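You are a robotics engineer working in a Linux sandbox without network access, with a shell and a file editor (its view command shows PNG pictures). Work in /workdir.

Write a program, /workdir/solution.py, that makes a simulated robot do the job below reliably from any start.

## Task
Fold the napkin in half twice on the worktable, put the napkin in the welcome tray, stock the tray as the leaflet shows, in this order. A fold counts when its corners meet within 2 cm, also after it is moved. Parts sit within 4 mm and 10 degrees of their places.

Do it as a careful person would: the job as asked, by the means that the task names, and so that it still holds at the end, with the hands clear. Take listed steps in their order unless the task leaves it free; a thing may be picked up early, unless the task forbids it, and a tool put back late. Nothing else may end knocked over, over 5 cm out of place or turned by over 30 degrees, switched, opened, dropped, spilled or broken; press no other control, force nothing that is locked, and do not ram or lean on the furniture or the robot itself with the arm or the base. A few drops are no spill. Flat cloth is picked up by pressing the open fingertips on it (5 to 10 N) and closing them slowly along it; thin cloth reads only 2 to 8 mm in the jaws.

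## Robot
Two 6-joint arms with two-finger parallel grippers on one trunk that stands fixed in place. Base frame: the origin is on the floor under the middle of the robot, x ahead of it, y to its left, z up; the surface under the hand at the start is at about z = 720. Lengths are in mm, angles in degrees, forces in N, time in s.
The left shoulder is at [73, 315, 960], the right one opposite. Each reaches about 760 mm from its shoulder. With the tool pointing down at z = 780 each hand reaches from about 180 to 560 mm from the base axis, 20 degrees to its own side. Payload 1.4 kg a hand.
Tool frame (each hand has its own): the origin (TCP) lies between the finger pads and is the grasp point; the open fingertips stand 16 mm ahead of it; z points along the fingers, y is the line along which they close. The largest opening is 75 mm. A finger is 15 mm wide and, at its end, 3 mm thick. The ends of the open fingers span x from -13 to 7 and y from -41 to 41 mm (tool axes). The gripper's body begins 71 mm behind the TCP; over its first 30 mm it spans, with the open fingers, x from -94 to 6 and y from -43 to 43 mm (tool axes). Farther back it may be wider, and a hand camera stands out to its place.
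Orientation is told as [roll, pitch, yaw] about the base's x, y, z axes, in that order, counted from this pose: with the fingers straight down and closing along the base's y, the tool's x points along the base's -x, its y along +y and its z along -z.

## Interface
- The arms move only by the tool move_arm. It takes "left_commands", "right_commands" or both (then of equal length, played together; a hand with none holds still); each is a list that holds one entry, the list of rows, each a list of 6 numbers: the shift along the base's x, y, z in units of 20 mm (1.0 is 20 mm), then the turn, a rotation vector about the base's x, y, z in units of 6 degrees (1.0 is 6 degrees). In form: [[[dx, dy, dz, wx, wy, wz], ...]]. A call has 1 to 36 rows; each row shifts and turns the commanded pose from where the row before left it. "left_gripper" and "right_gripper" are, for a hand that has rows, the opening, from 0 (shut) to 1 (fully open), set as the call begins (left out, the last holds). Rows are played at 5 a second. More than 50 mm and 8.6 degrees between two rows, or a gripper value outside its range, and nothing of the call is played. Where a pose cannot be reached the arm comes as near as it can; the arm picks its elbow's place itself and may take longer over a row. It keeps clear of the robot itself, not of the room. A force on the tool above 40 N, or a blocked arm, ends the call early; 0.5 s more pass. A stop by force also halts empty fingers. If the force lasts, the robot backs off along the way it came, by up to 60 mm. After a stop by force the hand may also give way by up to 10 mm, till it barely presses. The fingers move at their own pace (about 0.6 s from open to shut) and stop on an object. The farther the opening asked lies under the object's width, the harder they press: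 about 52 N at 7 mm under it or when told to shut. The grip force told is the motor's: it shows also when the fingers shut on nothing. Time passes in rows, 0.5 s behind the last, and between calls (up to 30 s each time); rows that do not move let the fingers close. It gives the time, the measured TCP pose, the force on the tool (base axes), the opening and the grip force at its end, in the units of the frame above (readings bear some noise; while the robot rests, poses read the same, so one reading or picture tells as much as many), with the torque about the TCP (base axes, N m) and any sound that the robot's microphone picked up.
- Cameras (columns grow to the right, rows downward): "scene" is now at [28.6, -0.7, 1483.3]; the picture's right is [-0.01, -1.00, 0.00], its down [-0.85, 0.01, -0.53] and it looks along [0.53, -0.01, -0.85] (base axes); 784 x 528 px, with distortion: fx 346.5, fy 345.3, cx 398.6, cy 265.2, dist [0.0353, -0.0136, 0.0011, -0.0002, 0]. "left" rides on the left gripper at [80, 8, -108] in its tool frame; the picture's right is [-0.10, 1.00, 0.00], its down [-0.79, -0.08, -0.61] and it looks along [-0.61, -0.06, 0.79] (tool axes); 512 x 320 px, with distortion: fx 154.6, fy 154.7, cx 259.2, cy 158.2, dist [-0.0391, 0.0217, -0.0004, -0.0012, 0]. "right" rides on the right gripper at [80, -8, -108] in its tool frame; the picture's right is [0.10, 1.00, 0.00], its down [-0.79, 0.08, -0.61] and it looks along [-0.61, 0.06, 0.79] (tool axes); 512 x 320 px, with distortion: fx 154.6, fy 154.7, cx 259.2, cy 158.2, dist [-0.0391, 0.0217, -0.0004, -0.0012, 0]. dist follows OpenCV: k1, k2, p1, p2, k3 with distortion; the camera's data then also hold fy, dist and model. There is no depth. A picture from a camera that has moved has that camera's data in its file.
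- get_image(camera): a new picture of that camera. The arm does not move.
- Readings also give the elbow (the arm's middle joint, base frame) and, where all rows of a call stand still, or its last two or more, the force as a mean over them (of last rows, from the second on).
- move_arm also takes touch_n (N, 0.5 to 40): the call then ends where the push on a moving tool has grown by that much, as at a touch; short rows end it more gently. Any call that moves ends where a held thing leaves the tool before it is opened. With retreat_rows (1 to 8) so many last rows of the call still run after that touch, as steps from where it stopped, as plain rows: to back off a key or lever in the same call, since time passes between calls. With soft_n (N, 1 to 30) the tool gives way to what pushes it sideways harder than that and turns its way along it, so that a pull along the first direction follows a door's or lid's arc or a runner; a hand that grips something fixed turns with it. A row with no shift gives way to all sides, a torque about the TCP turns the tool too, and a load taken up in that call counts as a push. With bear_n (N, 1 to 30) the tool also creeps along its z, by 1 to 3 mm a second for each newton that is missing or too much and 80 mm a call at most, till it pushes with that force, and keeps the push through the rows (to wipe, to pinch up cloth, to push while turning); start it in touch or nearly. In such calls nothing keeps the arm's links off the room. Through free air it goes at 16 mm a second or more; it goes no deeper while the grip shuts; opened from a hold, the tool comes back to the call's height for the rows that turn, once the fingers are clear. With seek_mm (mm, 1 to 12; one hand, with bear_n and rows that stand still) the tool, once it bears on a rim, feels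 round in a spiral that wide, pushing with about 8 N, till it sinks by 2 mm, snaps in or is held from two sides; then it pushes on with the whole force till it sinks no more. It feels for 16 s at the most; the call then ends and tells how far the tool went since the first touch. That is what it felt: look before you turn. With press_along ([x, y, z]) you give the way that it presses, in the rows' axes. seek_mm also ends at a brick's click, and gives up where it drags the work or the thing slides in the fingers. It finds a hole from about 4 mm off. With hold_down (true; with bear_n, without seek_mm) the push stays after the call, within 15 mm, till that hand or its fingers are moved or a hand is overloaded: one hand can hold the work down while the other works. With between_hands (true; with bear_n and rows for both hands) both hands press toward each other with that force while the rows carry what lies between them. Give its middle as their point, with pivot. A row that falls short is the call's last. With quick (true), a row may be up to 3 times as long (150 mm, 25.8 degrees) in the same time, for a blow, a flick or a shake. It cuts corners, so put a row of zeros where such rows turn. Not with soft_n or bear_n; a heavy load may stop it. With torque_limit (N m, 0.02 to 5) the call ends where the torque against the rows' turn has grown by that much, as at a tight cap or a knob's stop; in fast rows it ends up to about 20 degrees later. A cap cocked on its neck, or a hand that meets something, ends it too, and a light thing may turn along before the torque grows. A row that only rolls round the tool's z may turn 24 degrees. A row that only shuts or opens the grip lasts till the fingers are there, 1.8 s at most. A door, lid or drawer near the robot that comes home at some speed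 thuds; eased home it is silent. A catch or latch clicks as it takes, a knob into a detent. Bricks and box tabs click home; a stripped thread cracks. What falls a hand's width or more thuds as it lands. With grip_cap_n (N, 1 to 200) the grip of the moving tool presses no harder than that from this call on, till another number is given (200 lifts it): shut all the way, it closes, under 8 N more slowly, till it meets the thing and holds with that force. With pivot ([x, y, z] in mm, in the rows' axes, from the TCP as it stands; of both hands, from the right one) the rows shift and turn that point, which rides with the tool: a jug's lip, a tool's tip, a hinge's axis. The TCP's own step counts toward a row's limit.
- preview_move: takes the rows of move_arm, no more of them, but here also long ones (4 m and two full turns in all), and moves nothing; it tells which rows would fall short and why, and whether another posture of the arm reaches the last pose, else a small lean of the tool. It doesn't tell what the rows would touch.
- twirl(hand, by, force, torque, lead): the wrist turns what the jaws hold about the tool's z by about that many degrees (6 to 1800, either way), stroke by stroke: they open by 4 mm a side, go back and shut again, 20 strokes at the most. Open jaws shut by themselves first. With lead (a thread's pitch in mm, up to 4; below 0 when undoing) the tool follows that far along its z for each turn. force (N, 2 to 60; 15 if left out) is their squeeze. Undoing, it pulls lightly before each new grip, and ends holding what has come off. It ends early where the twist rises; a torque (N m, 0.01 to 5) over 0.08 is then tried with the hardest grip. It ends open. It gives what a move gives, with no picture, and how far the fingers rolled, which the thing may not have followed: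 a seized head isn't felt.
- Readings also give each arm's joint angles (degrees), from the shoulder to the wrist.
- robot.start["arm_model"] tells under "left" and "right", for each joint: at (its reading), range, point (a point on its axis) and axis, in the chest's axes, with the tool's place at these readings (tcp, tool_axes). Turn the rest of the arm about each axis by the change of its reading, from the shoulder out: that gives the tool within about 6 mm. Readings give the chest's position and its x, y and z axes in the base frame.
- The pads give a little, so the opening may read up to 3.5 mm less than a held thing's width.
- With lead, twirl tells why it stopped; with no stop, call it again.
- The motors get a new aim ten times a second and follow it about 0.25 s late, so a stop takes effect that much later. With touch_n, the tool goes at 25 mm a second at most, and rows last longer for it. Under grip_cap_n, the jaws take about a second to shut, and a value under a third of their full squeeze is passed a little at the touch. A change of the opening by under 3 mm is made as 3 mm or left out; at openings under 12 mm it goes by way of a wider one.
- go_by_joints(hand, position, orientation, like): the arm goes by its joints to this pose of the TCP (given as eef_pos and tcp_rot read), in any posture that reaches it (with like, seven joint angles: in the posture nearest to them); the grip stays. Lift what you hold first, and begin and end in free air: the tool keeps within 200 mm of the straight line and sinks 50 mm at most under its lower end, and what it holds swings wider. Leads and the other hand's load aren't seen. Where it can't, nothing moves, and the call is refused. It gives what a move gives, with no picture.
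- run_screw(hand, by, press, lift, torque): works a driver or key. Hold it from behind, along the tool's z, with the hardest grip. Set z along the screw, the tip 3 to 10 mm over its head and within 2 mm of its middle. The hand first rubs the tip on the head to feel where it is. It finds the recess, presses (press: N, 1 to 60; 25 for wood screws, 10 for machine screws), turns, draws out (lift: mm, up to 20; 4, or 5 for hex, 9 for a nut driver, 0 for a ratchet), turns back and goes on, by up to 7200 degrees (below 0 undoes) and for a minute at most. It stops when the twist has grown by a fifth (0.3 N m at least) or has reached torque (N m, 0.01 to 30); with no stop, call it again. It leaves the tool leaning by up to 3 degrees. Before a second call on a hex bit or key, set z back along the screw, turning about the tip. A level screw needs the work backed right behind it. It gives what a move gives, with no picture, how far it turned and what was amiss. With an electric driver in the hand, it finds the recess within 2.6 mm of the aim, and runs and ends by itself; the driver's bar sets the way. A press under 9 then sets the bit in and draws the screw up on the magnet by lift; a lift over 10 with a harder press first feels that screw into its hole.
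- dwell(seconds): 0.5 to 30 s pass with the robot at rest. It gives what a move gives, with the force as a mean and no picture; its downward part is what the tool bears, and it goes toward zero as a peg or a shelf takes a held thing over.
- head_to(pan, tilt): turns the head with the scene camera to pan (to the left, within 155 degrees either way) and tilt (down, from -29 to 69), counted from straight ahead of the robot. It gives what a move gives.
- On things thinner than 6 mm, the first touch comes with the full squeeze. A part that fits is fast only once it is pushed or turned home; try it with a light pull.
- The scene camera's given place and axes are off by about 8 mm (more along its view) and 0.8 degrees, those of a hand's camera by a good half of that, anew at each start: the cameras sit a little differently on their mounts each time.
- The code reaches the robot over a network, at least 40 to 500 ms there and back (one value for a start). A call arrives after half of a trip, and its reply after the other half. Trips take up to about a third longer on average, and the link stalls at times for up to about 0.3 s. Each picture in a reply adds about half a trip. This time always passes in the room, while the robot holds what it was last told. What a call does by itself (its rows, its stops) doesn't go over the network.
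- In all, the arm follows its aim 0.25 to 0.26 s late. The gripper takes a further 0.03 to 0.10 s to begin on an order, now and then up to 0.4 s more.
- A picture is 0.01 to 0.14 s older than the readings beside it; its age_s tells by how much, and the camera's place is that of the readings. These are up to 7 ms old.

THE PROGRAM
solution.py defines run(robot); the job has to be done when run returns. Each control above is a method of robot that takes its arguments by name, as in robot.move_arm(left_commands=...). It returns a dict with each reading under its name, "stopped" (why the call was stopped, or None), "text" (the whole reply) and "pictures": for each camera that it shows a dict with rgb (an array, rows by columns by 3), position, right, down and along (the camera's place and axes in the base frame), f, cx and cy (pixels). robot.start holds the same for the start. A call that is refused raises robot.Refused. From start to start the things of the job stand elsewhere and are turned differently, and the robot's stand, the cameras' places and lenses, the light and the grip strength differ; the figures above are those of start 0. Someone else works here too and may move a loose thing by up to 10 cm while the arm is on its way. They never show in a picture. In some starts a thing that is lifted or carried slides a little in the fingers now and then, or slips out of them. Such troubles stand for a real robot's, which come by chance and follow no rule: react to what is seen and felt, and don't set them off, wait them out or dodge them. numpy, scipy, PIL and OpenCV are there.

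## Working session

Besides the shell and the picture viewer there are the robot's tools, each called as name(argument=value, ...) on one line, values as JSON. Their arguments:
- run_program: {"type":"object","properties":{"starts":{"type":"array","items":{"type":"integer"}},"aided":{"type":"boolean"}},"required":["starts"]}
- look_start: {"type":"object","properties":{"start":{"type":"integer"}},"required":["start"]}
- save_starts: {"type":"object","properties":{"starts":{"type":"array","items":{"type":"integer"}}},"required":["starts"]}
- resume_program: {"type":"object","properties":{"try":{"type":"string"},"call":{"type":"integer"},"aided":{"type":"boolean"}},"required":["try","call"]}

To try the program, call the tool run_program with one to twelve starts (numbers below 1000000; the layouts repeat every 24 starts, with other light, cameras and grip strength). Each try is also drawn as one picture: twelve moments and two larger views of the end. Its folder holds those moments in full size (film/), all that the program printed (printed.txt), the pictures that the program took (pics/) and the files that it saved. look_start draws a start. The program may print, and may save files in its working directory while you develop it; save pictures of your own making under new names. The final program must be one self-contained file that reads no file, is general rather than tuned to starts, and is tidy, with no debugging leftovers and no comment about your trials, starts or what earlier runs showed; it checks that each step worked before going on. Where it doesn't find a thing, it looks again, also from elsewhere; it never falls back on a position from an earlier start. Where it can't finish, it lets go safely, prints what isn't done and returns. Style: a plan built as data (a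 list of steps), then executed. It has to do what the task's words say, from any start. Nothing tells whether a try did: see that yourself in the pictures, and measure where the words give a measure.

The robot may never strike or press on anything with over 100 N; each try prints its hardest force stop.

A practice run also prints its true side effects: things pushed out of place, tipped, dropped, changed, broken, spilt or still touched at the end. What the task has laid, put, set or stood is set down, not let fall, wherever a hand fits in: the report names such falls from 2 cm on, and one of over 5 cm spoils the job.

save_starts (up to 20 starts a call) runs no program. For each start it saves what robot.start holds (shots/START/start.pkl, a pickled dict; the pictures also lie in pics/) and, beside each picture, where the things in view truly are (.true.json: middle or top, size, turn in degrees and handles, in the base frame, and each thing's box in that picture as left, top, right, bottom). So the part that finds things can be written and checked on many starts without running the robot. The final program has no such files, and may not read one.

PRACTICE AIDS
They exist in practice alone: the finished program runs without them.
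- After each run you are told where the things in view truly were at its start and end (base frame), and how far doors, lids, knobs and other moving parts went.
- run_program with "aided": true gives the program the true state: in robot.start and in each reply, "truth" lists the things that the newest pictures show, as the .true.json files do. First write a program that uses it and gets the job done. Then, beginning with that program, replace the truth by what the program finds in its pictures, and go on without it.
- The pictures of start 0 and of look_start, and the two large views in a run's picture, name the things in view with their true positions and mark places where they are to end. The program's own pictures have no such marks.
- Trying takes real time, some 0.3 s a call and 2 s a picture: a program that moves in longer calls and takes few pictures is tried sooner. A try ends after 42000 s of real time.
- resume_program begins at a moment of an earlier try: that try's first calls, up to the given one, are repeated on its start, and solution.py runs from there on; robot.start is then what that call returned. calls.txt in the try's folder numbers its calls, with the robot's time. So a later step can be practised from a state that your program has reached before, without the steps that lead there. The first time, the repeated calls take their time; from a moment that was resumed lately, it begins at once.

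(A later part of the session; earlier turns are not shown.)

```bash
cd /workdir/dev; cat src/c_arms.py src/d_room.py
```

```text
# ---------------------------------------------------------------- the arms

FULL_OPENING = 75.0
TIP = 16.0
# A joint stops this far short of its command, held by friction.
SLACK = np.radians([0.33, 1.12, 0.88, 0.7, 0.56, 0.62])
# In small steps: how far it stops short after turning back, how far it slips on when it does not,
# and the scatter of both.
SLACK_BACK = np.radians([0.24, 1.04, 0.82, 0.62, 0.55, 0.55])
SLIP = np.radians([0.02, 0.03, 0.17, 0.14, 0.08, 0.15])
SCATTER_BACK = np.radians([0.11, 0.33, 0.28, 0.2, 0.14, 0.16])
SCATTER_ON = np.radians([0.11, 0.15, 0.2, 0.2, 0.16, 0.15])
# The outlines of the two fingertips in the right hand's picture, in pixels from their apexes,
# and where such an apex is on the tool.
TIP_OUTLINES = [np.array([[-1, 4.3], [-3.2, 4.6], [-6.8, 8.1], [-17.2, 20], [-27.7, 28], [-1.1, 28], [-0.2, 20], [-0.2, 4.6]]),
                np.array([[1.3, 4.3], [-0.5, 4.6], [-1.8, 8.3], [-3.2, 12.3], [-3.6, 28], [23.3, 28], [15.3, 20], [3.1, 4.6]])]
TIP_APEXES = np.array([[8.4, -38.8, 17.8], [8.4, 38.8, 17.8]])
# Spheres (x, y, z, radius) in the tool's frame: a shut finger, and the rest of the hand with its camera.
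FINGER = np.array([[x, r, z, r] for z, back, r in ((14, 2, 2), (7, -8, 2.3), (0, -14, 2.8), (-10, -22, 3.5), (-20, -29, 4.5),
                                                  (-32, -38, 6), (-46, -58, 8), (-60, -80, 11))
                   for x in np.linspace(back, 7 - r, int((7 - back) / (2 * r + 3)) + 2)])
HAND = np.array([[x, y, -87, 17] for x in (-78, -44, -10) for y in (-28, 0, 28)]
                + [[-44, 0, -125, 40], [-66, 0, -166, 42], [-22, 0, -166, 42], [-44, 0, -205, 45]]
                + [[25, 0, -135, 12], [55, 0, -125, 12], [85, 0, -116, 25]])


def find_tip(image, outline, expected):
    """The pixel of a fingertip's apex, dark before a bright ground, and how well it matches."""
    apex = np.array([27 if outline[:, 0].mean() < 0 else 16, 4])
    shape = np.zeros((30 * 8, 44 * 8), np.uint8)
    cv2.fillPoly(shape, [np.round((outline + apex + 0.5) * 8 - 0.5).astype(np.int32)], 255)
    shape = blur(cv2.resize(shape, (44, 30), interpolation=cv2.INTER_AREA), 0.9)
    u, v = np.round(expected - apex - 14).astype(int)
    score = cv2.matchTemplate(-np.clip(image[v:v + 58, u:u + 72], 70, 160), shape, cv2.TM_CCOEFF_NORMED)
    _, top, _, at = cv2.minMaxLoc(cv2.resize(score, None, fx=10, fy=10, interpolation=cv2.INTER_CUBIC))
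    return np.array([u, v]) + apex + (np.array(at) - 4.5) / 10, top


class Arm:
    """One arm: its readings, and what the pictures have taught about where it truly is."""

    def __init__(self, name, start):
        self.name, self.side = name, (1 if name == 'left' else -1)
        self.chain = Chain(start['arm_model'][name], np.array(start['chest position']))
        self.update(start)
        self.lag = np.zeros(6)
        camera = View(start['pictures'][name])
        p, R = self.read
        self.camera = camera.placed(R.T @ (camera.p - p), R.T @ camera.R)
        self.mount = np.zeros(3)
        self.backdrops, self.tips = [], [(None, 0.0)] * 2
        self.fixes = []
        self.weights = None

    def update(self, reply):
        roll, pitch, yaw = reply[self.name + '_tcp_rot']
        self.read = np.array(reply[self.name + '_eef_pos'], float), tool(yaw, -pitch, roll)
        q = np.radians(reply[self.name + '_joint angles'])[JOINTS]
        exact = self.chain.solve(self.read, q, -3)
        self.q = exact if exact is not None and np.abs(exact - q).max() < 0.01 else q
        self.opening = reply[self.name + '_opening']
        self.squeeze = reply[self.name + '_finger_force']
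        self.force = np.array(reply[self.name + '_contact_force'], float)

    def fit_mount(self, rgb):
        """Shifts the camera on the tool so that the open fingertips are where its pictures show them."""
        self.backdrops.append(rgb[..., 0].astype(np.float32))
        images = self.backdrops[-1], np.percentile(self.backdrops, 85, axis=0).astype(np.float32)
        outlines = TIP_OUTLINES if self.side < 0 else [o * [-1, 1] for o in TIP_OUTLINES[::-1]]
        for i, expected in enumerate(self.camera.project(TIP_APEXES)):
            found = [find_tip(image, outlines[i], expected) for image in images]
            self.tips[i] = max(found + [self.tips[i]], key=lambda tip: tip[1])
        if self.tip_match > 0.8:
            tips = np.array([uv for uv, _ in self.tips])
            self.mount = least_squares(lambda m: np.r_[(self.camera.moved(m).project(TIP_APEXES) - tips).ravel() / 0.3, m / 5],
                                       np.zeros(3)).x
            self.weights = None

    @property
    def tip_match(self):
        return min(match for _, match in self.tips)

    def _features(self, pose):
        return np.concatenate([pose[0] / 220, pose[1][:, 2] / 0.9, pose[1][:, 0] / 2.0])

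    def _plane(self, pose):
        return turn(np.radians(bearing(pose[0] - self.chain.base)) * Z)

    @staticmethod
    def _kernel(a, b):
        d = ((a[:, None] - b[None]) ** 2).sum(-1)
        parts = np.stack([np.ones_like(d), np.exp(-d / 2), np.exp(-d / 0.08)])
        spread = np.array([[6, 7, 0.8]] * 3 + [np.radians([3.5, 1.0, 0.12])] * 3)
        return np.tensordot(spread ** 2, parts, 1)

    def _learn(self):
        """Gaussian-process regression of the true pose's offset from the read one."""
        fixes, offsets, noise = self.fixes[-80:], [], []
        for age, (read, seen, spread) in enumerate(fixes[::-1]):
            R = seen.R @ self.camera.R.T
            lever = -R @ (self.camera.p + self.mount)
            S = self._plane(read).T
            offsets.append(np.r_[S @ (seen.p + lever - read[0]), S @ turn_of(R @ read[1].T)])
            T = np.block([[S, S @ np.cross(np.eye(3), lever).T], [np.zeros((3, 3)), S]])
            stale = np.r_[[1.0] * 3, np.radians([0.15] * 3)] * min(age, 1)
            noise.append(np.diag(T @ spread @ T.T) * (1 if age else 0.3) + stale ** 2)
        self.places = np.array([self._features(read) for read, _, _ in fixes[::-1]])
        K = self._kernel(self.places, self.places)
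        self.weights = np.array([np.linalg.solve(K[k] + np.diag(np.array(noise)[:, k]), np.array(offsets)[:, k])
                                 for k in range(6)])

    def _offset(self, read):
        if not self.fixes:
            return np.zeros(3), np.eye(3)
        if self.weights is None:
            self._learn()
        e = (self._kernel(self._features(read)[None], self.places)[:, 0] * self.weights).sum(1)
        S = self._plane(read)
        return S @ e[:3], turn(S @ e[3:])

    def to_true(self, read):
        shift, spin = self._offset(read)
        return read[0] + shift, spin @ read[1]

    def to_read(self, pose):
        read = pose
        for _ in range(3):
            shift, spin = self._offset(read)
            read = pose[0] - shift, spin.T @ pose[1]
        return read

    @property
    def pose(self):
        return self.to_true(self.read)

    def joints(self, pose, near=None, margin=3.0):
        return self.chain.solve(self.to_read(pose), near, margin)

    def view_from(self, pose, view):
        return view.placed(pose[0] + pose[1] @ (self.camera.p + self.mount), pose[1] @ self.camera.R)

    def shape(self, q, opening):
        """Spheres that fill the hand and the forearm: their middles and radii."""
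        read_p, read_R, P, _ = self.chain.frames(q)
        p, R = self.to_true((read_p, read_R))
        fingers = FINGER + [0, opening / 2, 0, 0]
        hand = np.vstack([fingers, fingers * [1, -1, 1, 1], HAND])
        forearm = P[3] + np.linspace(0, 1, 7)[:, None] * (P[2] - P[3])
        return np.vstack([p + hand[:, :3] @ R.T, forearm]), np.r_[hand[:, 3], [48.0] * 7]

    def along_line(self, *poses):
        """The joints' track for straight moves through the poses."""
        track, a = [self.q], self.pose
        for b in poses:
            n = int(max(norm(b[0] - a[0]) / 20, angle_between(a[1], b[1]) / 6)) + 1
            for t in np.arange(1, n + 1) / n:
                q = self.joints(blend(a, b, t), track[-1], 4.0 if t < 1 else 1.0)
                if q is not None:
                    track.extend(np.linspace(track[-1], q, int(np.abs(q - track[-1]).max() / 0.2) + 2)[1:])
            if q is None:
                raise Trouble(f'the {self.name} hand cannot reach {b[0].round()}')
            a = b
        return np.array(track)

    def along_joints(self, *stops):
        """The joints' track for even turns through the given joint angles."""
        track = [self.q]
        for q in stops:
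            track.extend(np.linspace(track[-1], q, int(np.abs(q - track[-1]).max() / 0.08) + 2)[1:])
        return np.array(track)

    def effort(self, track, pace):
        """For each point of a track, the rows that it takes to get there."""
        poses = [self.chain.pose(q) for q in track]
        steps = [max(norm(b[0] - a[0]) / pace, angle_between(a[1], b[1]) / min(6.0, 0.3 * pace), 1e-6)
                 for a, b in zip(poses, poses[1:])]
        return np.r_[0, np.cumsum(steps)]

    def commands(self, track, pressing):
        """The joint commands that make the joints follow a track in spite of their friction."""
        lead = self.lag if pressing else np.clip(self.lag, -1.35 * SLACK, 1.35 * SLACK)
        held, commands = track[0].copy(), [track[0] + self.lag]
        for q in track[1:]:
            moving = np.abs(q - held) > np.radians(0.04)
            way = np.sign(q - held)
            lead = np.where(moving & (way * lead < 0.7 * SLACK), way * SLACK, lead)
            held = np.where(moving, q, held)
            commands.append(np.clip(q + lead, self.chain.low + 0.004, self.chain.high - 0.004))
        return np.array(commands)

    def fine_command(self, goal, stiffness):
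        """The joint command for a last small correction. Only joints that do more good than harm take part."""
        p, R = self.to_read(goal)
        at, Rat, P, A = self.chain.frames(self.q)
        J = np.vstack([np.cross(A, at - P).T, A.T]) * stiffness[:, None]
        e = np.r_[p - at, turn_of(R @ Rat.T)] * stiffness
        choices = []
        for used in itertools.product((False, True), repeat=6):
            K = J * used
            step = np.linalg.solve(K.T @ K + 300 * np.eye(6), K.T @ e)
            onward = step * self.lag > 0.6 * SLACK_BACK * np.abs(step)
            scatter = K * np.where(onward, SCATTER_ON, SCATTER_BACK)
            choices.append((norm(e - K @ step) ** 2 + 0.7 * (scatter ** 2).sum(), step, onward))
        _, step, onward = min(choices, key=lambda c: c[0])
        way = np.sign(step)
        back = way * (SLACK_BACK + 0.5 * np.clip(way * self.lag + SLACK_BACK, -0.006, 0.002))
        lead = np.where(onward, self.lag - way * np.minimum(SLIP, 0.5 * np.abs(step)), back)
        return self.q + step + np.where(step == 0, self.lag, lead)


def resampled(track, marks, at):
    return np.array([np.interp(at, marks, column) for column in track.T]).T


def rows_between(poses):
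    return np.array([np.r_[(b[0] - a[0]) / 20, np.degrees(turn_of(b[1] @ a[1].T)) / 6] for a, b in zip(poses, poses[1:])])


class Body:
    """The robot: moves in true poses, and pictures with their true cameras."""

    def __init__(self, robot):
        self.robot = robot
        self.left, self.right = Arm('left', robot.start), Arm('right', robot.start)
        self.arms = (self.left, self.right)

    def call(self, control, **arguments):
        try:
            reply = getattr(self.robot, control)(**arguments)
        except self.robot.Refused as refusal:
            raise Trouble(f'{control} was refused: {refusal}')
        if 'left_eef_pos' in reply:
            for arm in self.arms:
                arm.update(reply)
        return reply

    def picture(self, camera):
        return View(self.call('get_image', camera=camera)['pictures'][camera])

    def play(self, tracks, pace=35.0, rest=1, grips=None, pressing=False, loaded=False, **options):
        """Plays joint tracks together, at about `pace` mm a row. Returns why they ended early, if they did.

        With `pressing` a push that the hands already exert is kept; `loaded` hands may be held back by what they touch.
        """
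        efforts = {arm: arm.effort(track, pace) for arm, track in tracks.items()}
        n = int(np.ceil(1.2 * max(e[-1] for e in efforts.values())))
        t = np.linspace(0, 1, n + 1)
        t = np.r_[t - 0.1 * np.sin(2 * np.pi * t) * min(1, 6 / n), np.ones(rest)]
        paths = {arm: resampled(track, efforts[arm], t * efforts[arm][-1]) for arm, track in tracks.items()}
        commands = {arm: arm.commands(path, pressing) for arm, path in paths.items()}
        while True:
            rows = {arm: rows_between([arm.chain.pose(q) for q in c]) for arm, c in commands.items()}
            too_long = np.flatnonzero(np.any([(np.linalg.norm(r[:, :3], axis=1) > 2.4) | (np.linalg.norm(r[:, 3:], axis=1) > 1.4)
                                              for r in rows.values()], axis=0))
            if not len(too_long):
                break
            commands = {arm: np.insert(c, too_long + 1, (c[too_long] + c[too_long + 1]) / 2, axis=0) for arm, c in commands.items()}
        count = len(next(iter(rows.values())))
        for part in np.array_split(np.arange(count), (count + 35) // 36):
            arguments = {arm.name + '_commands': [r[part].tolist()] for arm, r in rows.items()}
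            arguments.update({arm.name + '_gripper': float(np.clip(g / FULL_OPENING, 0, 1)) for arm, g in (grips or {}).items()})
            reply = self.call('move_arm', **arguments, **options)
            if reply['stopped'] or 'out of reach' in reply['text']:
                for arm in tracks:
                    arm.lag = np.zeros(6)
                return reply['stopped'] or 'a hand fell short of its way'
        for arm in tracks:
            arm.lag = commands[arm][-1] - arm.q
            if not pressing and not loaded:
                steps = np.diff(paths[arm][max(n - 4, 0):n + 1], axis=0)
                last = steps.sum(0)
                sure = (np.abs(last) > np.radians(1.0)) & (np.abs(steps).sum(0) < 1.01 * np.abs(last))
                give = np.radians(0.3)
                middle, half = np.where(sure, np.sign(last) * SLACK, 0), np.where(sure, give, SLACK + give)
                arm.lag = np.clip(arm.lag, middle - half, middle + half)
        return None

    def follow(self, tracks, **options):
        """Plays joint tracks that have to run to their end."""
        why = self.play(tracks, **options)
        if why:
            raise Trouble(why)

    def move(self, ways, **options):
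        """Straight moves through poses, for one arm or both."""
        self.follow({arm: arm.along_line(*poses) for arm, poses in ways.items()}, **options)

    def settle(self, goals, within=1.0, rounds=4, upright=0.5, degrees=1.5):
        """Small moves until the hands are at their goals. `upright` weighs errors in height."""
        stiffness = np.r_[1, 1, upright, [np.degrees(within / degrees)] * 3]
        for _ in range(rounds):
            errors = {arm: np.r_[goal[0] - arm.pose[0], turn_of(goal[1] @ arm.pose[1].T)] * stiffness
                      for arm, goal in goals.items()}
            commands = {arm: arm.fine_command(goals[arm], stiffness) for arm, e in errors.items()
                        if max(norm(e[:3]), norm(e[3:])) > within}
            arguments = {}
            for arm, command in commands.items():
                path = np.linspace(arm.q + arm.lag, command, 3)
                if np.abs(path[-1] - path[0]).max() > 1e-4:
                    rows = rows_between([arm.chain.pose(q) for q in path[[0, 1, 2, 2]]])
                    arguments[arm.name + '_commands'] = [rows.tolist()]
            if not arguments:
                return
            stopped = self.call('move_arm', **arguments)['stopped']
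            for arm, command in commands.items():
                arm.lag = np.zeros(6) if stopped else np.clip(command - arm.q, -2 * SLACK, 2 * SLACK)

    def grip(self, openings, rows=2, **options):
        arguments = {}
        for arm, opening in openings.items():
            arguments[arm.name + '_commands'] = [[[0.0] * 6] * rows]
            arguments[arm.name + '_gripper'] = float(np.clip(opening / FULL_OPENING, 0, 1))
        return self.call('move_arm', **arguments, **options)

    def look(self, arm, table, covered):
        """A hand's picture with its true camera. Its match with the map teaches the arm where it is."""
        given = self.picture(arm.name)
        R = given.R @ arm.camera.R.T
        read = given.p - R @ arm.camera.p, R
        if arm.opening > FULL_OPENING - 0.5 and len(arm.backdrops) < 16:
            arm.fit_mount(given.rgb)
        guess = arm.view_from(arm.to_true(read), given)
        settled = len(arm.fixes) > 2
        view, fit, spread = table.locate(guess, covered, not arm.fixes)
        if arm.fixes and fit < 0.6 and not settled:
            view, fit, spread = table.locate(guess, covered, True)
        close = norm(view.p - guess.p) < 25 and angle_between(view.R, guess.R) < 3
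        self.last_fit = fit, view, guess, spread
        if fit > 0.62 and (close or not settled or fit > 0.8):
            arm.fixes.append((read, view, spread * (0.3 / (1.1 - fit)) ** -2))
            arm.weights = None
        return arm.view_from(arm.to_true(read), given)
# ---------------------------------------------------------------- solids and clearances


@dataclass
class Solid:
    """A box, or a cylinder along its own z."""
    centre: np.ndarray
    axes: np.ndarray
    half: np.ndarray
    round: bool = False

    def distance(self, points):
        c = np.abs((points - self.centre) @ self.axes)
        d = np.stack([np.hypot(c[..., 0], c[..., 1]), c[..., 2]], -1) - self.half[1:] if self.round else c - self.half
        return np.linalg.norm(np.maximum(d, 0), axis=-1) + np.minimum(d.max(-1), 0)


def block(low, high):
    return Solid((np.array(low) + high) / 2, np.eye(3), (np.array(high) - low) / 2)


def furniture(table):
    """The robot's platform and the cabinets beside the table."""
    (near, right), (_, left) = table.low, table.high
    return [block([-300, -420, 600], [170, 420, 862]),
            block([near + 280, left, 600], [1500, 1500, 865]), block([near + 280, -1500, 600], [1500, right, 865])]


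def clearance(spheres, solids):
    middles, radii = spheres
    return min([(solid.distance(middles) - radii).min() for solid in solids], default=1e3)


def gap_between(a, b):
    return (np.linalg.norm(a[0][:, None] - b[0][None], axis=-1) - a[1][:, None] - b[1][None]).min()
```

```bash
cd /workdir/dev; cat src/g_cloth.py src/k_hands.py src/m_napkin.py
```

```text
# ---------------------------------------------------------------- seeing the napkin

NAPKIN = 288.0


@dataclass
class Bend:
    """A convex bend of an outline: its point, the ways along the outline from it, and its angle."""
    point: np.ndarray
    ahead: np.ndarray
    behind: np.ndarray
    angle: float
    index: int

    @property
    def inward(self):
        return heading(bearing(self.ahead) + self.angle / 2)

    @property
    def hold(self):
        """Where to pinch it, and the hand's yaw."""
        inset = np.clip(19 / np.tan(np.radians(self.angle / 2)), 15, 38)
        return self.point + inset * self.inward, bearing(self.inward)


@dataclass
class Cloth:
    """The napkin's outline on the table, counter-clockwise, a point every two millimetres.

    `weave` holds, for each point, four times the direction of the checks beside it as a complex number.
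    """
    outline: np.ndarray
    weave: np.ndarray
    mask: np.ndarray

    @property
    def area(self):
        return cv2.contourArea(self.outline[:, :2].astype(np.float32))

    @property
    def middle(self):
        m = cv2.moments(self.outline[:, :2].astype(np.float32))
        return np.array([m['m10'] / m['m00'], m['m01'] / m['m00'], TABLE_Z])

    def corners(self):
        """The corners of the four straight sides that fit the outline best: near right, far right, far left, near left."""
        box = cv2.boxPoints(cv2.minAreaRect(self.outline[:, :2].astype(np.float32))).astype(float)
        box = np.c_[box, np.full(4, TABLE_Z)]
        box = box[np.argsort([bearing(p - box.mean(0)) for p in box])]
        sides = []
        for a, b in zip(box, np.roll(box, -1, axis=0)):
            u = unit(b - a)
            n = np.cross(Z, u)
            s, d = (self.outline - a) @ u, (self.outline - a) @ n
            near = (np.abs(s / norm(b - a) - 0.5) < 0.42) & (d < 0.4 * np.abs((box - a) @ n).max())
            slope, offset = np.polyfit(s[near], d[near], 1) if near.sum() > 5 else (0, 0)
            sides.append((a + offset * n, u + slope * n))
        return np.array([p + u * np.linalg.lstsq(np.c_[u, -v], q - p, rcond=None)[0][0]
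                         for (p, u), (q, v) in zip(sides[-1:] + sides[:-1], sides)])

    def sides(self):
        """The lengths of the right, far, left and near side."""
        corners = self.corners()
        return np.linalg.norm(np.roll(corners, -1, axis=0) - corners, axis=1)

    def bends(self):
        n = 14
        ahead, behind = (np.roll(self.outline, k, axis=0) - self.outline for k in (-n, n))
        angles = np.degrees(np.arctan2(np.cross(ahead, behind)[:, 2], (ahead * behind).sum(1))) % 360
        bends = []
        for i in np.flatnonzero((angles == ndimage.minimum_filter1d(angles, 2 * n + 1, mode='wrap')) & (angles < 165)):
            sides = [self.outline.take(i + way * np.arange(4, 24), axis=0, mode='wrap') for way in (1, -1)]
            u, v = (unit(side[10:].mean(0) - side[:10].mean(0)) for side in sides)
            along = np.linalg.lstsq(np.c_[u, -v], sides[1].mean(0) - sides[0].mean(0), rcond=None)[0][0]
            tip = sides[0].mean(0) + along * u - self.outline[i]
            bends.append(Bend(self.outline[i] + unit(tip) * min(norm(tip), 6), u, v, (bearing(v) - bearing(u)) % 360, i))
        return [bend for bend in bends if bend.angle < 165]

    def hems(self):
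        """Stretches of the outline between two bends as (merit, start, end). Long, straight ones along the checks are best."""
        found = []
        for a, b in itertools.permutations(self.bends(), 2):
            chord = b.point - a.point
            part = np.arange(a.index, a.index + (b.index - a.index) % len(self.outline)) % len(self.outline)
            if 110 < norm(chord) < 1.25 * NAPKIN and 2 * len(part) < 1.5 * norm(chord):
                off = np.abs((self.outline[part] - a.point) @ np.cross(Z, unit(chord)))
                along = (self.weave[part] * np.exp(-4j * np.radians(bearing(chord)))).real
                merit = norm(chord) * (0.3 + 0.7 * along.mean()) - 2.5 * off.mean() - 3 * max(norm(chord) - NAPKIN - 14, 0)
                found.append((merit - sum(0.4 * max(bend.angle - 100, 0) for bend in (a, b)), a, b))
        return sorted(found, key=lambda hem: -hem[0])


def find_cloth(view, table, height=TABLE_Z + 3):
    """The largest patch of red and white checks on the table."""
    points = table.points + (height - TABLE_Z) * Z
    uv = view.project(points)
    L = logs(sample(view.rgb.astype(np.float32), uv))
    red, yellow = blur(L[..., 0] - L[..., 1], 0.5), blur(L[..., 1] - L[..., 2], 0.6)
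    wood = table.known & view.shows(uv)
    paler = np.median(yellow[wood]) - yellow
    pale = (paler > 0.165) & (L.max(-1) > 3.7) & view.shows(uv)
    checks = shrink(pale & (red > np.median(red[wood]) + 0.3), 1)
    count, labels, stats, _ = cv2.connectedComponentsWithStats(shrink(grow(pale & grow(checks, 15), 1), 2).astype(np.uint8))
    if count < 2 or stats[1:, 4].max() * CELL ** 2 < 6000:
        raise Trouble('the napkin is not seen')
    mask = ndimage.binary_fill_holes(grow(labels == 1 + stats[1:, 4].argmax(), 2) & pale)
    fine = cv2.resize(blur(mask, 0.8), None, fx=2, fy=2) > 0.5
    contour = max(cv2.findContours(fine.astype(np.uint8), cv2.RETR_EXTERNAL, cv2.CHAIN_APPROX_NONE)[0], key=len)[:, 0]
    line = table.low + (contour[:, ::-1] - 0.5) * CELL / 2
    line = ndimage.gaussian_filter1d(line, 1.5, axis=0, mode='wrap')
    if cv2.contourArea(line.astype(np.float32), True) < 0:
        line = line[::-1]
    marks = np.r_[0, np.cumsum(np.linalg.norm(np.diff(line, axis=0), axis=1))]
    line = resampled(line, marks, np.arange(0, marks[-1], 2))
    gx, gy = np.gradient(blur(red, 0.8))
    slope = (gx + 1j * gy) * shrink(mask, 2)
    votes = slope ** 4 / (np.abs(slope) ** 2 + 1e-6)
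    cells = tuple(np.clip((line - table.low) / CELL, 0, np.array(mask.shape) - 1).astype(int).T)
    weave = (blur(votes.real, 8) + 1j * blur(votes.imag, 8))[cells]
    weave /= np.abs(weave) + 0.1 * blur(np.abs(votes), 8)[cells] + 1e-9
    return Cloth(np.c_[line, np.full(len(line), TABLE_Z)], weave, mask)
# ---------------------------------------------------------------- moving about

# The point of the shut fingers that touches the table.
NIB = np.array([5.0, 0.0, 13.0])
TRAVEL_Z = 880.0
ARM_GAP = 26.0


def nib_of(pose):
    return pose[0] + pose[1] @ NIB


def by_nib(point, R):
    return point - R @ NIB, R


class Worker:
    """The robot at its table: pictures, and ways through the room."""

    def __init__(self, robot):
        self.body = Body(robot)
        self.left, self.right = self.arms = self.body.arms
        self.head = self.table = self.covered = None

    def solids(self):
        return furniture(self.table) if self.table else []

    def other(self, arm):
        return self.right if arm is self.left else self.left

    def leaned(self, arm, point, R, margin=7.0, least=-30, room=-1e3):
        """The pose with the nib at a point, leaned outward from `R` as little as reach and room allow."""
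        axis = np.cross(unit(flat(point) - arm.chain.base), Z)
        for lean in sorted(range(least, 90, 5), key=abs):
            pose = by_nib(point, turn(np.radians(lean) * axis) @ R)
            q = arm.joints(pose, margin=margin)
            if q is not None and (room < 0 or clearance(arm.shape(q, 30), self.solids()) > room):
                return pose
        raise Trouble(f'the {arm.name} hand cannot reach {point.round()}')

    def apart(self, poses, opening):
        """Whether hands at these poses keep clear of each other."""
        joints = {arm: arm.joints(pose, margin=1) for arm, pose in poses.items()}
        return len(poses) < 2 or gap_between(*[arm.shape(q, opening) for arm, q in joints.items()]) > ARM_GAP

    def raised(self, arm, pose, by):
        try:
            return self.leaned(arm, nib_of(pose) + by * Z, pose[1], 5.0, room=10.0)
        except Trouble:
            return self.leaned(arm, nib_of(pose) + by * Z, pose[1], 3.0)

    def tracks_apart(self, tracks):
        """Whether the arms keep clear of each other when they follow these tracks together."""
        shapes = []
        for arm in self.arms:
            track = tracks.get(arm, np.array([arm.q, arm.q]))
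            marks = arm.effort(track, 40)
            shapes.append([arm.shape(q, arm.opening) for q in resampled(track, marks, np.linspace(0, marks[-1], 16))])
        gaps = [gap_between(*two) for two in zip(*shapes)]
        return min(gaps) > min(ARM_GAP, gaps[0], gaps[-1]) - 6

    def way_over(self, arm, goal, aside):
        """A joint track to a pose, over everything that stands on the table, that comes in from `aside` mm to the arm's side."""
        ends = [arm.pose, goal] + [self.leaned(arm, nib_of(goal) + aside * arm.side * Y, goal[1], 3.0)] * (aside > 0)
        for extra in (0, 40, 80, 130, 180):
            start, end, *beside = [self.raised(arm, pose, max(TRAVEL_Z + extra - nib_of(pose)[2], 0)) for pose in ends]
            over = arm.along_joints(*[arm.joints(pose, margin=1) for pose in (start, *beside, end)])
            if min(clearance(arm.shape(q, FULL_OPENING), self.solids()) for q in over[min(2, len(over) - 1)::2]) > 12:
                break
        down = [arm.joints(blend(end, goal, t), margin=1) for t in (0.5, 1)]
        return arm.along_joints(*over[1:], *[q for q in down if q is not None])

    def travel(self, goals, grips=None):
        """Takes hands to poses by their joints."""
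        low = [arm for arm in goals if nib_of(arm.pose)[2] < TRAVEL_Z - 15]
        if low:
            self.body.move({arm: [self.raised(arm, arm.pose, TRAVEL_Z - nib_of(arm.pose)[2])] for arm in low}, rest=0)
        for aside in (0, 80, 160):
            tracks = {arm: self.way_over(arm, goal, aside) for arm, goal in goals.items()}
            if self.tracks_apart(tracks):
                return self.body.follow(tracks, pace=40, grips=grips)
        self.body.move({arm: [self.leaned(arm, nib_of(arm.pose) + 120 * arm.side * Y, arm.pose[1], 3.0)] for arm in self.arms})
        self.body.follow({arm: self.way_over(arm, goal, 160) for arm, goal in goals.items()}, pace=40, grips=grips)

    def park(self, *arms):
        """Takes hands out of the head's view of the table."""
        goals = {arm: (np.array([150, arm.side * 555, 1000.0]), tool(arm.side * 70, 10)) for arm in arms or self.arms}
        goals = {arm: goal for arm, goal in goals.items() if norm(goal[0] - arm.pose[0]) > 40}
        if goals:
            self.travel(goals)

    def overview(self):
        return self.body.picture('scene').placed(self.head.p, self.head.R)

    def look(self, arm):
        return self.body.look(arm, self.table, self.covered)
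# ---------------------------------------------------------------- handling the napkin

PRESS_DEPTH = 18.0
# How much of the napkin's length is taken up by a pinch.
GATHERED = 14.0


@dataclass
class Pinch:
    """Where the fingertips meet the cloth, and the hand's yaw and lean there."""
    point: np.ndarray
    yaw: float
    lean: float
    cost: float

    @property
    def pose(self):
        return by_nib(self.point, tool(self.yaw, self.lean))


@dataclass
class Lay:
    """A planned lift of the napkin to `top`, and its way down through the points of `slope`."""
    pinches: dict
    yaws: dict
    across: np.ndarray
    span: float
    widest: float
    top: np.ndarray
    slope: list


class NapkinWork(Worker):
    """Spreading and folding the napkin."""

    def see_cloth(self):
        self.park()
        view = self.overview()
        self.table.add(view, self.covered)
        uv = view.project(self.table.points)
        cloth = find_cloth(view, self.table)
        wood = grow(bare_wood(sample(view.rgb.astype(np.float32), uv), view.shows(uv)), 2)
        self.free = (wood | grow(cloth.mask, 5)) & ~self.covered
        return cloth

    def free_places(self):
        """Middles of free patches of table for the open napkin, the roomiest and handiest first."""
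        wish, found = np.array([self.table.low[0] + 182, 0, TABLE_Z]), []
        taken = np.pad(~self.free, 1, constant_values=True).astype(np.float32)
        for spare in (120, 100, 80, 60, 40, 20, 0, -20, -40):
            cells = ((NAPKIN + np.array([spare, min(spare, 30)])) / CELL).astype(int)
            blocked = cv2.boxFilter(taken, -1, tuple(cells), normalize=False, borderType=cv2.BORDER_REPLICATE)[1:-1, 1:-1]
            places = self.table.points[blocked < 25]
            if len(places):
                cost = np.linalg.norm((places - wish) * [2, 1, 1], axis=1) - spare - 2 * min(spare, 40)
                found.append((cost.min(), places[cost.argmin()]))
        if not found:
            raise Trouble('there is no room for the napkin on the table')
        return [place for _, place in sorted(found, key=lambda f: f[0])]

    def pinch_options(self, arm, point, yaw, opening, spread):
        """Pinches that an arm can make with both fingertips on the table, at about that yaw."""
        options, out = [], bearing(point - arm.chain.base)
        for change in range(-spread, spread + 1, 10):
            found = []
            for lean in sorted(range(-20, 50, 5), key=abs):
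                pinch = Pinch(point, out + wrap(yaw + change - out, 180), lean, (change / 25) ** 2 + (lean / 40) ** 2)
                if not found or lean >= found[-1].lean + 15:
                    q = arm.joints(shifted(pinch.pose, -8 * Z), margin=9)
                    if q is not None and clearance(arm.shape(q, opening), self.solids()) > 5:
                        found.append(pinch)
            options += found
        return sorted(options, key=lambda pinch: pinch.cost)

    def choose_pinches(self, wishes, opening, spread):
        """The best pinches, wished for as {arm: (point, yaw)}, that the hands can make together."""
        options = [self.pinch_options(arm, *wish, opening, spread) for arm, wish in wishes.items()]
        for choice in sorted(itertools.product(*options), key=lambda c: sum(pinch.cost for pinch in c))[:150]:
            if self.apart({arm: shifted(pinch.pose, 15 * Z) for arm, pinch in zip(wishes, choice)}, opening):
                return dict(zip(wishes, choice))
        return None

    def holding(self, points, yaws):
        """Poses with the nibs at these points, leaned as reach and room need it."""
        for least in (-30, 10, 20, 30, 40):
            poses = {arm: self.leaned(arm, points[arm], tool(yaws[arm]), 11.0, least, 8.0) for arm in points}
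            if self.apart(poses, 10):
                return poses
        raise Trouble('the hands would meet')

    def carry(self, stops, yaws, **options):
        """Takes the nibs through stops, each given as {arm: point}."""
        poses = [self.holding(points, yaws) for points in stops]
        self.body.move({arm: [p[arm] for p in poses] for arm in yaws}, **options)

    def approach(self, pinches, opening):
        """Brings open fingertips to just above the cloth."""
        self.travel({arm: self.raised(arm, pinch.pose, 70) for arm, pinch in pinches.items()}, {arm: opening for arm in pinches})
        for arm in pinches:
            self.look(arm)
        hover = {arm: shifted(pinch.pose, 12 * Z) for arm, pinch in pinches.items()}
        self.body.move({arm: [pose] for arm, pose in hover.items()}, pace=18)
        self.body.settle(hover, within=1.5, rounds=3, degrees=1.5)

    def pinch(self, pinches):
        """Presses the fingertips on the cloth and shuts them. Raises Trouble if they get nothing."""
        self.body.move({arm: [shifted(pinch.pose, -PRESS_DEPTH * Z)] for arm, pinch in pinches.items()}, pace=10, pressing=True)
        HOOK('pressed')
        self.body.grip({arm: 0 for arm in pinches}, rows=6, grip_cap_n=60)
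        self.body.move({arm: [shifted(arm.pose, 25 * Z)] for arm in pinches}, pace=15)
        self.check_held(pinches)

    def check_held(self, arms):
        if not all(0.6 < arm.opening < 16 for arm in arms):
            raise Trouble('the napkin is not in the fingers')

    def let_go(self, arms, opening=30):
        self.body.grip({arm: opening for arm in arms}, rows=3)
        self.body.move({arm: [self.raised(arm, arm.pose, 60)] for arm in arms}, pace=20, rest=0)

    def stretch(self, middle, across, yaws, most):
        """Moves the hands apart till the cloth between them is taut. Returns how far apart they are."""
        def span():
            return (nib_of(self.left.pose) - nib_of(self.right.pose)) @ across

        while span() < most - 6:
            before, step = span(), min(30, most - span())
            self.carry([self.abreast(middle, across, before + step, yaws)], yaws, pace=10, pressing=True)
            self.check_held(self.arms)
            if span() < before + 0.5 * step:
                break
        return span()

    @staticmethod
    def abreast(middle, across, span, arms):
        return {arm: middle + arm.side * span / 2 * across for arm in arms}

    def plan_lay(self, pinches, end, way, length, widest=0.0, spare=25.0, low=5.0):
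        """How to lift the napkin till `length` of it hangs free, and to draw it down along `way` so that the pinches land at `end`."""
        across = np.cross(Z, way) * np.sign(way[0])
        spin = span = 0.0
        if len(pinches) == 2:
            line = pinches[self.left].point - pinches[self.right].point
            spin, span = bearing(across) - bearing(line), np.clip(norm(line) - 12, 160, widest - 12)
        top = at_height(np.mean([pinch.point for pinch in pinches.values()], axis=0), TABLE_Z + length + spare)
        top = top + 0.5 * flat(end - way * length / 2 - top)
        slope = [end - back * way + up * Z for back, up in
                 ((length + 62, length + spare), (length + 58, length + 10), (length - 33, length - 33), (0, low))]
        for share in (1.0, 0.6, 0.2):
            yaws = {arm: -arm.side * share * np.clip(-arm.side * (pinch.yaw + spin), -35, 110) for arm, pinch in pinches.items()}
            try:
                for point, apart in itertools.product([top] + slope, {span, widest}):
                    self.holding(self.abreast(point, across, apart, yaws), yaws)
                return Lay(pinches, yaws, across, span, widest, top, slope)
            except Trouble:
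                continue
        return None

    def lay(self, lay, opening):
        pinches, yaws, across, span = lay.pinches, lay.yaws, lay.across, lay.span
        HOOK('plan', pinches)
        self.approach(pinches, opening)
        try:
            self.pinch(pinches)
            self.carry([self.abreast(lay.top, across, span, yaws)], yaws, pace=25)
            self.check_held(pinches)
            if span:
                span = self.stretch(lay.top, across, yaws, lay.widest) - 6
            HOOK('hang')
            self.carry([self.abreast(lay.slope[0], across, span, yaws)], yaws, pace=25, rest=3, loaded=True)
            self.carry([self.abreast(point, across, span, yaws) for point in lay.slope[1:]], yaws, pace=22, loaded=True)
            HOOK('down')
        except Trouble:
            self.sink(pinches)
            raise
        finally:
            self.let_go(pinches)

    def sink(self, arms):
        """Takes hands that may hold cloth down to the table, if they can get there."""
        try:
            self.carry([{arm: at_height(nib_of(arm.pose), TABLE_Z + 25) for arm in arms}],
                       {arm: bearing(np.cross(arm.pose[1][:, 1], Z)) for arm in arms}, pace=25, loaded=True)
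        except Trouble:
            pass

    def grips_on(self, cloth, side):
        """Pairs of bends, well apart, on the far (1) or near (-1) side of the outline, the likeliest corners first."""
        middle, pairs = cloth.middle, []
        for a, b in itertools.permutations([bend for bend in cloth.bends() if bend.point[0] > self.table.low[0] + 15], 2):
            across = a.point - b.point
            if across[1] > 120 and abs(bearing(across) - 90) < 50:
                reach = (a.point - middle) @ [0.77 * side, 0.64, 0] + (b.point - middle) @ [0.77 * side, -0.64, 0]
                blunt = sum(max(bend.angle - 100, 0) for bend in (a, b))
                pairs.append((reach - 0.8 * blunt - 2 * max(norm(across) - NAPKIN - 15, 0), a, b))
        return [pair[1:] for pair in sorted(pairs, key=lambda pair: -pair[0])[:4]]

    def two_hand_spreads(self, cloth, side):
        """Lays that take the napkin by two bends on one side and draw it out toward that side."""
        for bends in self.grips_on(cloth, side):
            wishes = {arm: (bend.point + INSET * bend.inward, bearing(bend.inward)) for arm, bend in zip(self.arms, bends)}
            pinches = self.choose_pinches(wishes, 50, 80)
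            for place in self.free_places()[:4] if pinches else []:
                yield self.plan_lay(pinches, place + side * (NAPKIN / 2 - 8) * X, side * X, NAPKIN - GATHERED, NAPKIN - 8, 65)

    def one_hand_spreads(self, cloth):
        """Lays that take the napkin by its sharpest tip and draw it out along the diagonal."""
        bends = [bend for bend in cloth.bends() if bend.point[0] > self.table.low[0] + 15]
        for bend in sorted(bends, key=lambda bend: bend.angle - 0.3 * norm(bend.point - cloth.middle))[:4]:
            for arm in sorted(self.arms, key=lambda arm: -arm.side * bend.point[1]):
                pinches = self.choose_pinches({arm: (bend.point + INSET * bend.inward, bearing(bend.inward))}, 50, 80)
                way = heading(45 * arm.side)
                for place in self.free_places()[:3] if pinches else []:
                    yield self.plan_lay(pinches, place + 160 * way, way, 1.3 * NAPKIN)

    def spread_once(self, cloth, side, one_hand=False):
        """Shakes out some of the napkin's folds by hanging it. Returns the side on which its lowest edge came to lie."""
        two = itertools.chain(self.two_hand_spreads(cloth, side), self.two_hand_spreads(cloth, -side))
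        one = self.one_hand_spreads(cloth)
        lay = first(itertools.chain(one, two) if one_hand else itertools.chain(two, one), 'the napkin offers no place to take it by')
        self.lay(lay, 50)
        return int(np.sign(lay.slope[0][0] - lay.slope[-1][0]))

    @staticmethod
    def lies_flat(cloth):
        return cloth.sides().min() > NAPKIN - 15 and cloth.area > 0.94 * NAPKIN ** 2

    def fold_across(self, cloth):
        """Lifts the flat napkin by the middles of its left and right hem, and lays it down doubled."""
        a, b, c, d = cloth.corners()
        left, right = (c + d) / 2, (a + b) / 2
        across = unit(left - right)
        wishes = {self.left: (left - 18 * across, bearing(across)), self.right: (right + 18 * across, bearing(across))}
        pinches = self.choose_pinches(wishes, RIDGE, 0)
        lays = (self.plan_lay(pinches, place + (WAY1 * NAPKIN / 4 - 10) * X, WAY1 * X, NAPKIN / 2 - GATHERED, NAPKIN - 36, low=8)
                for place in self.free_places() if pinches)
        self.lay(first(lays, 'the hands cannot reach the middles of the hems'), RIDGE)

    def fold_along(self, cloth):
        """Lifts the doubled napkin by its middle, and lays it down doubled again."""
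        a, b, c, d = cloth.corners()
        middle, along = (a + b + c + d) / 4, unit(b + c - a - d)
        pinches = self.choose_pinches({self.right: (middle, bearing(along))}, RIDGE, 0)
        way = WAY2 * np.cross(Z, along)
        lay = pinches and self.plan_lay(pinches, middle + way * NAPKIN / 4, way, NAPKIN / 2 - GATHERED, low=10)
        self.lay(first([lay], 'the hand cannot reach the middle of the napkin'), RIDGE)
INSET=20
RIDGE=40
WAY1=1
WAY2=-1
HOOK=lambda *a: None
```

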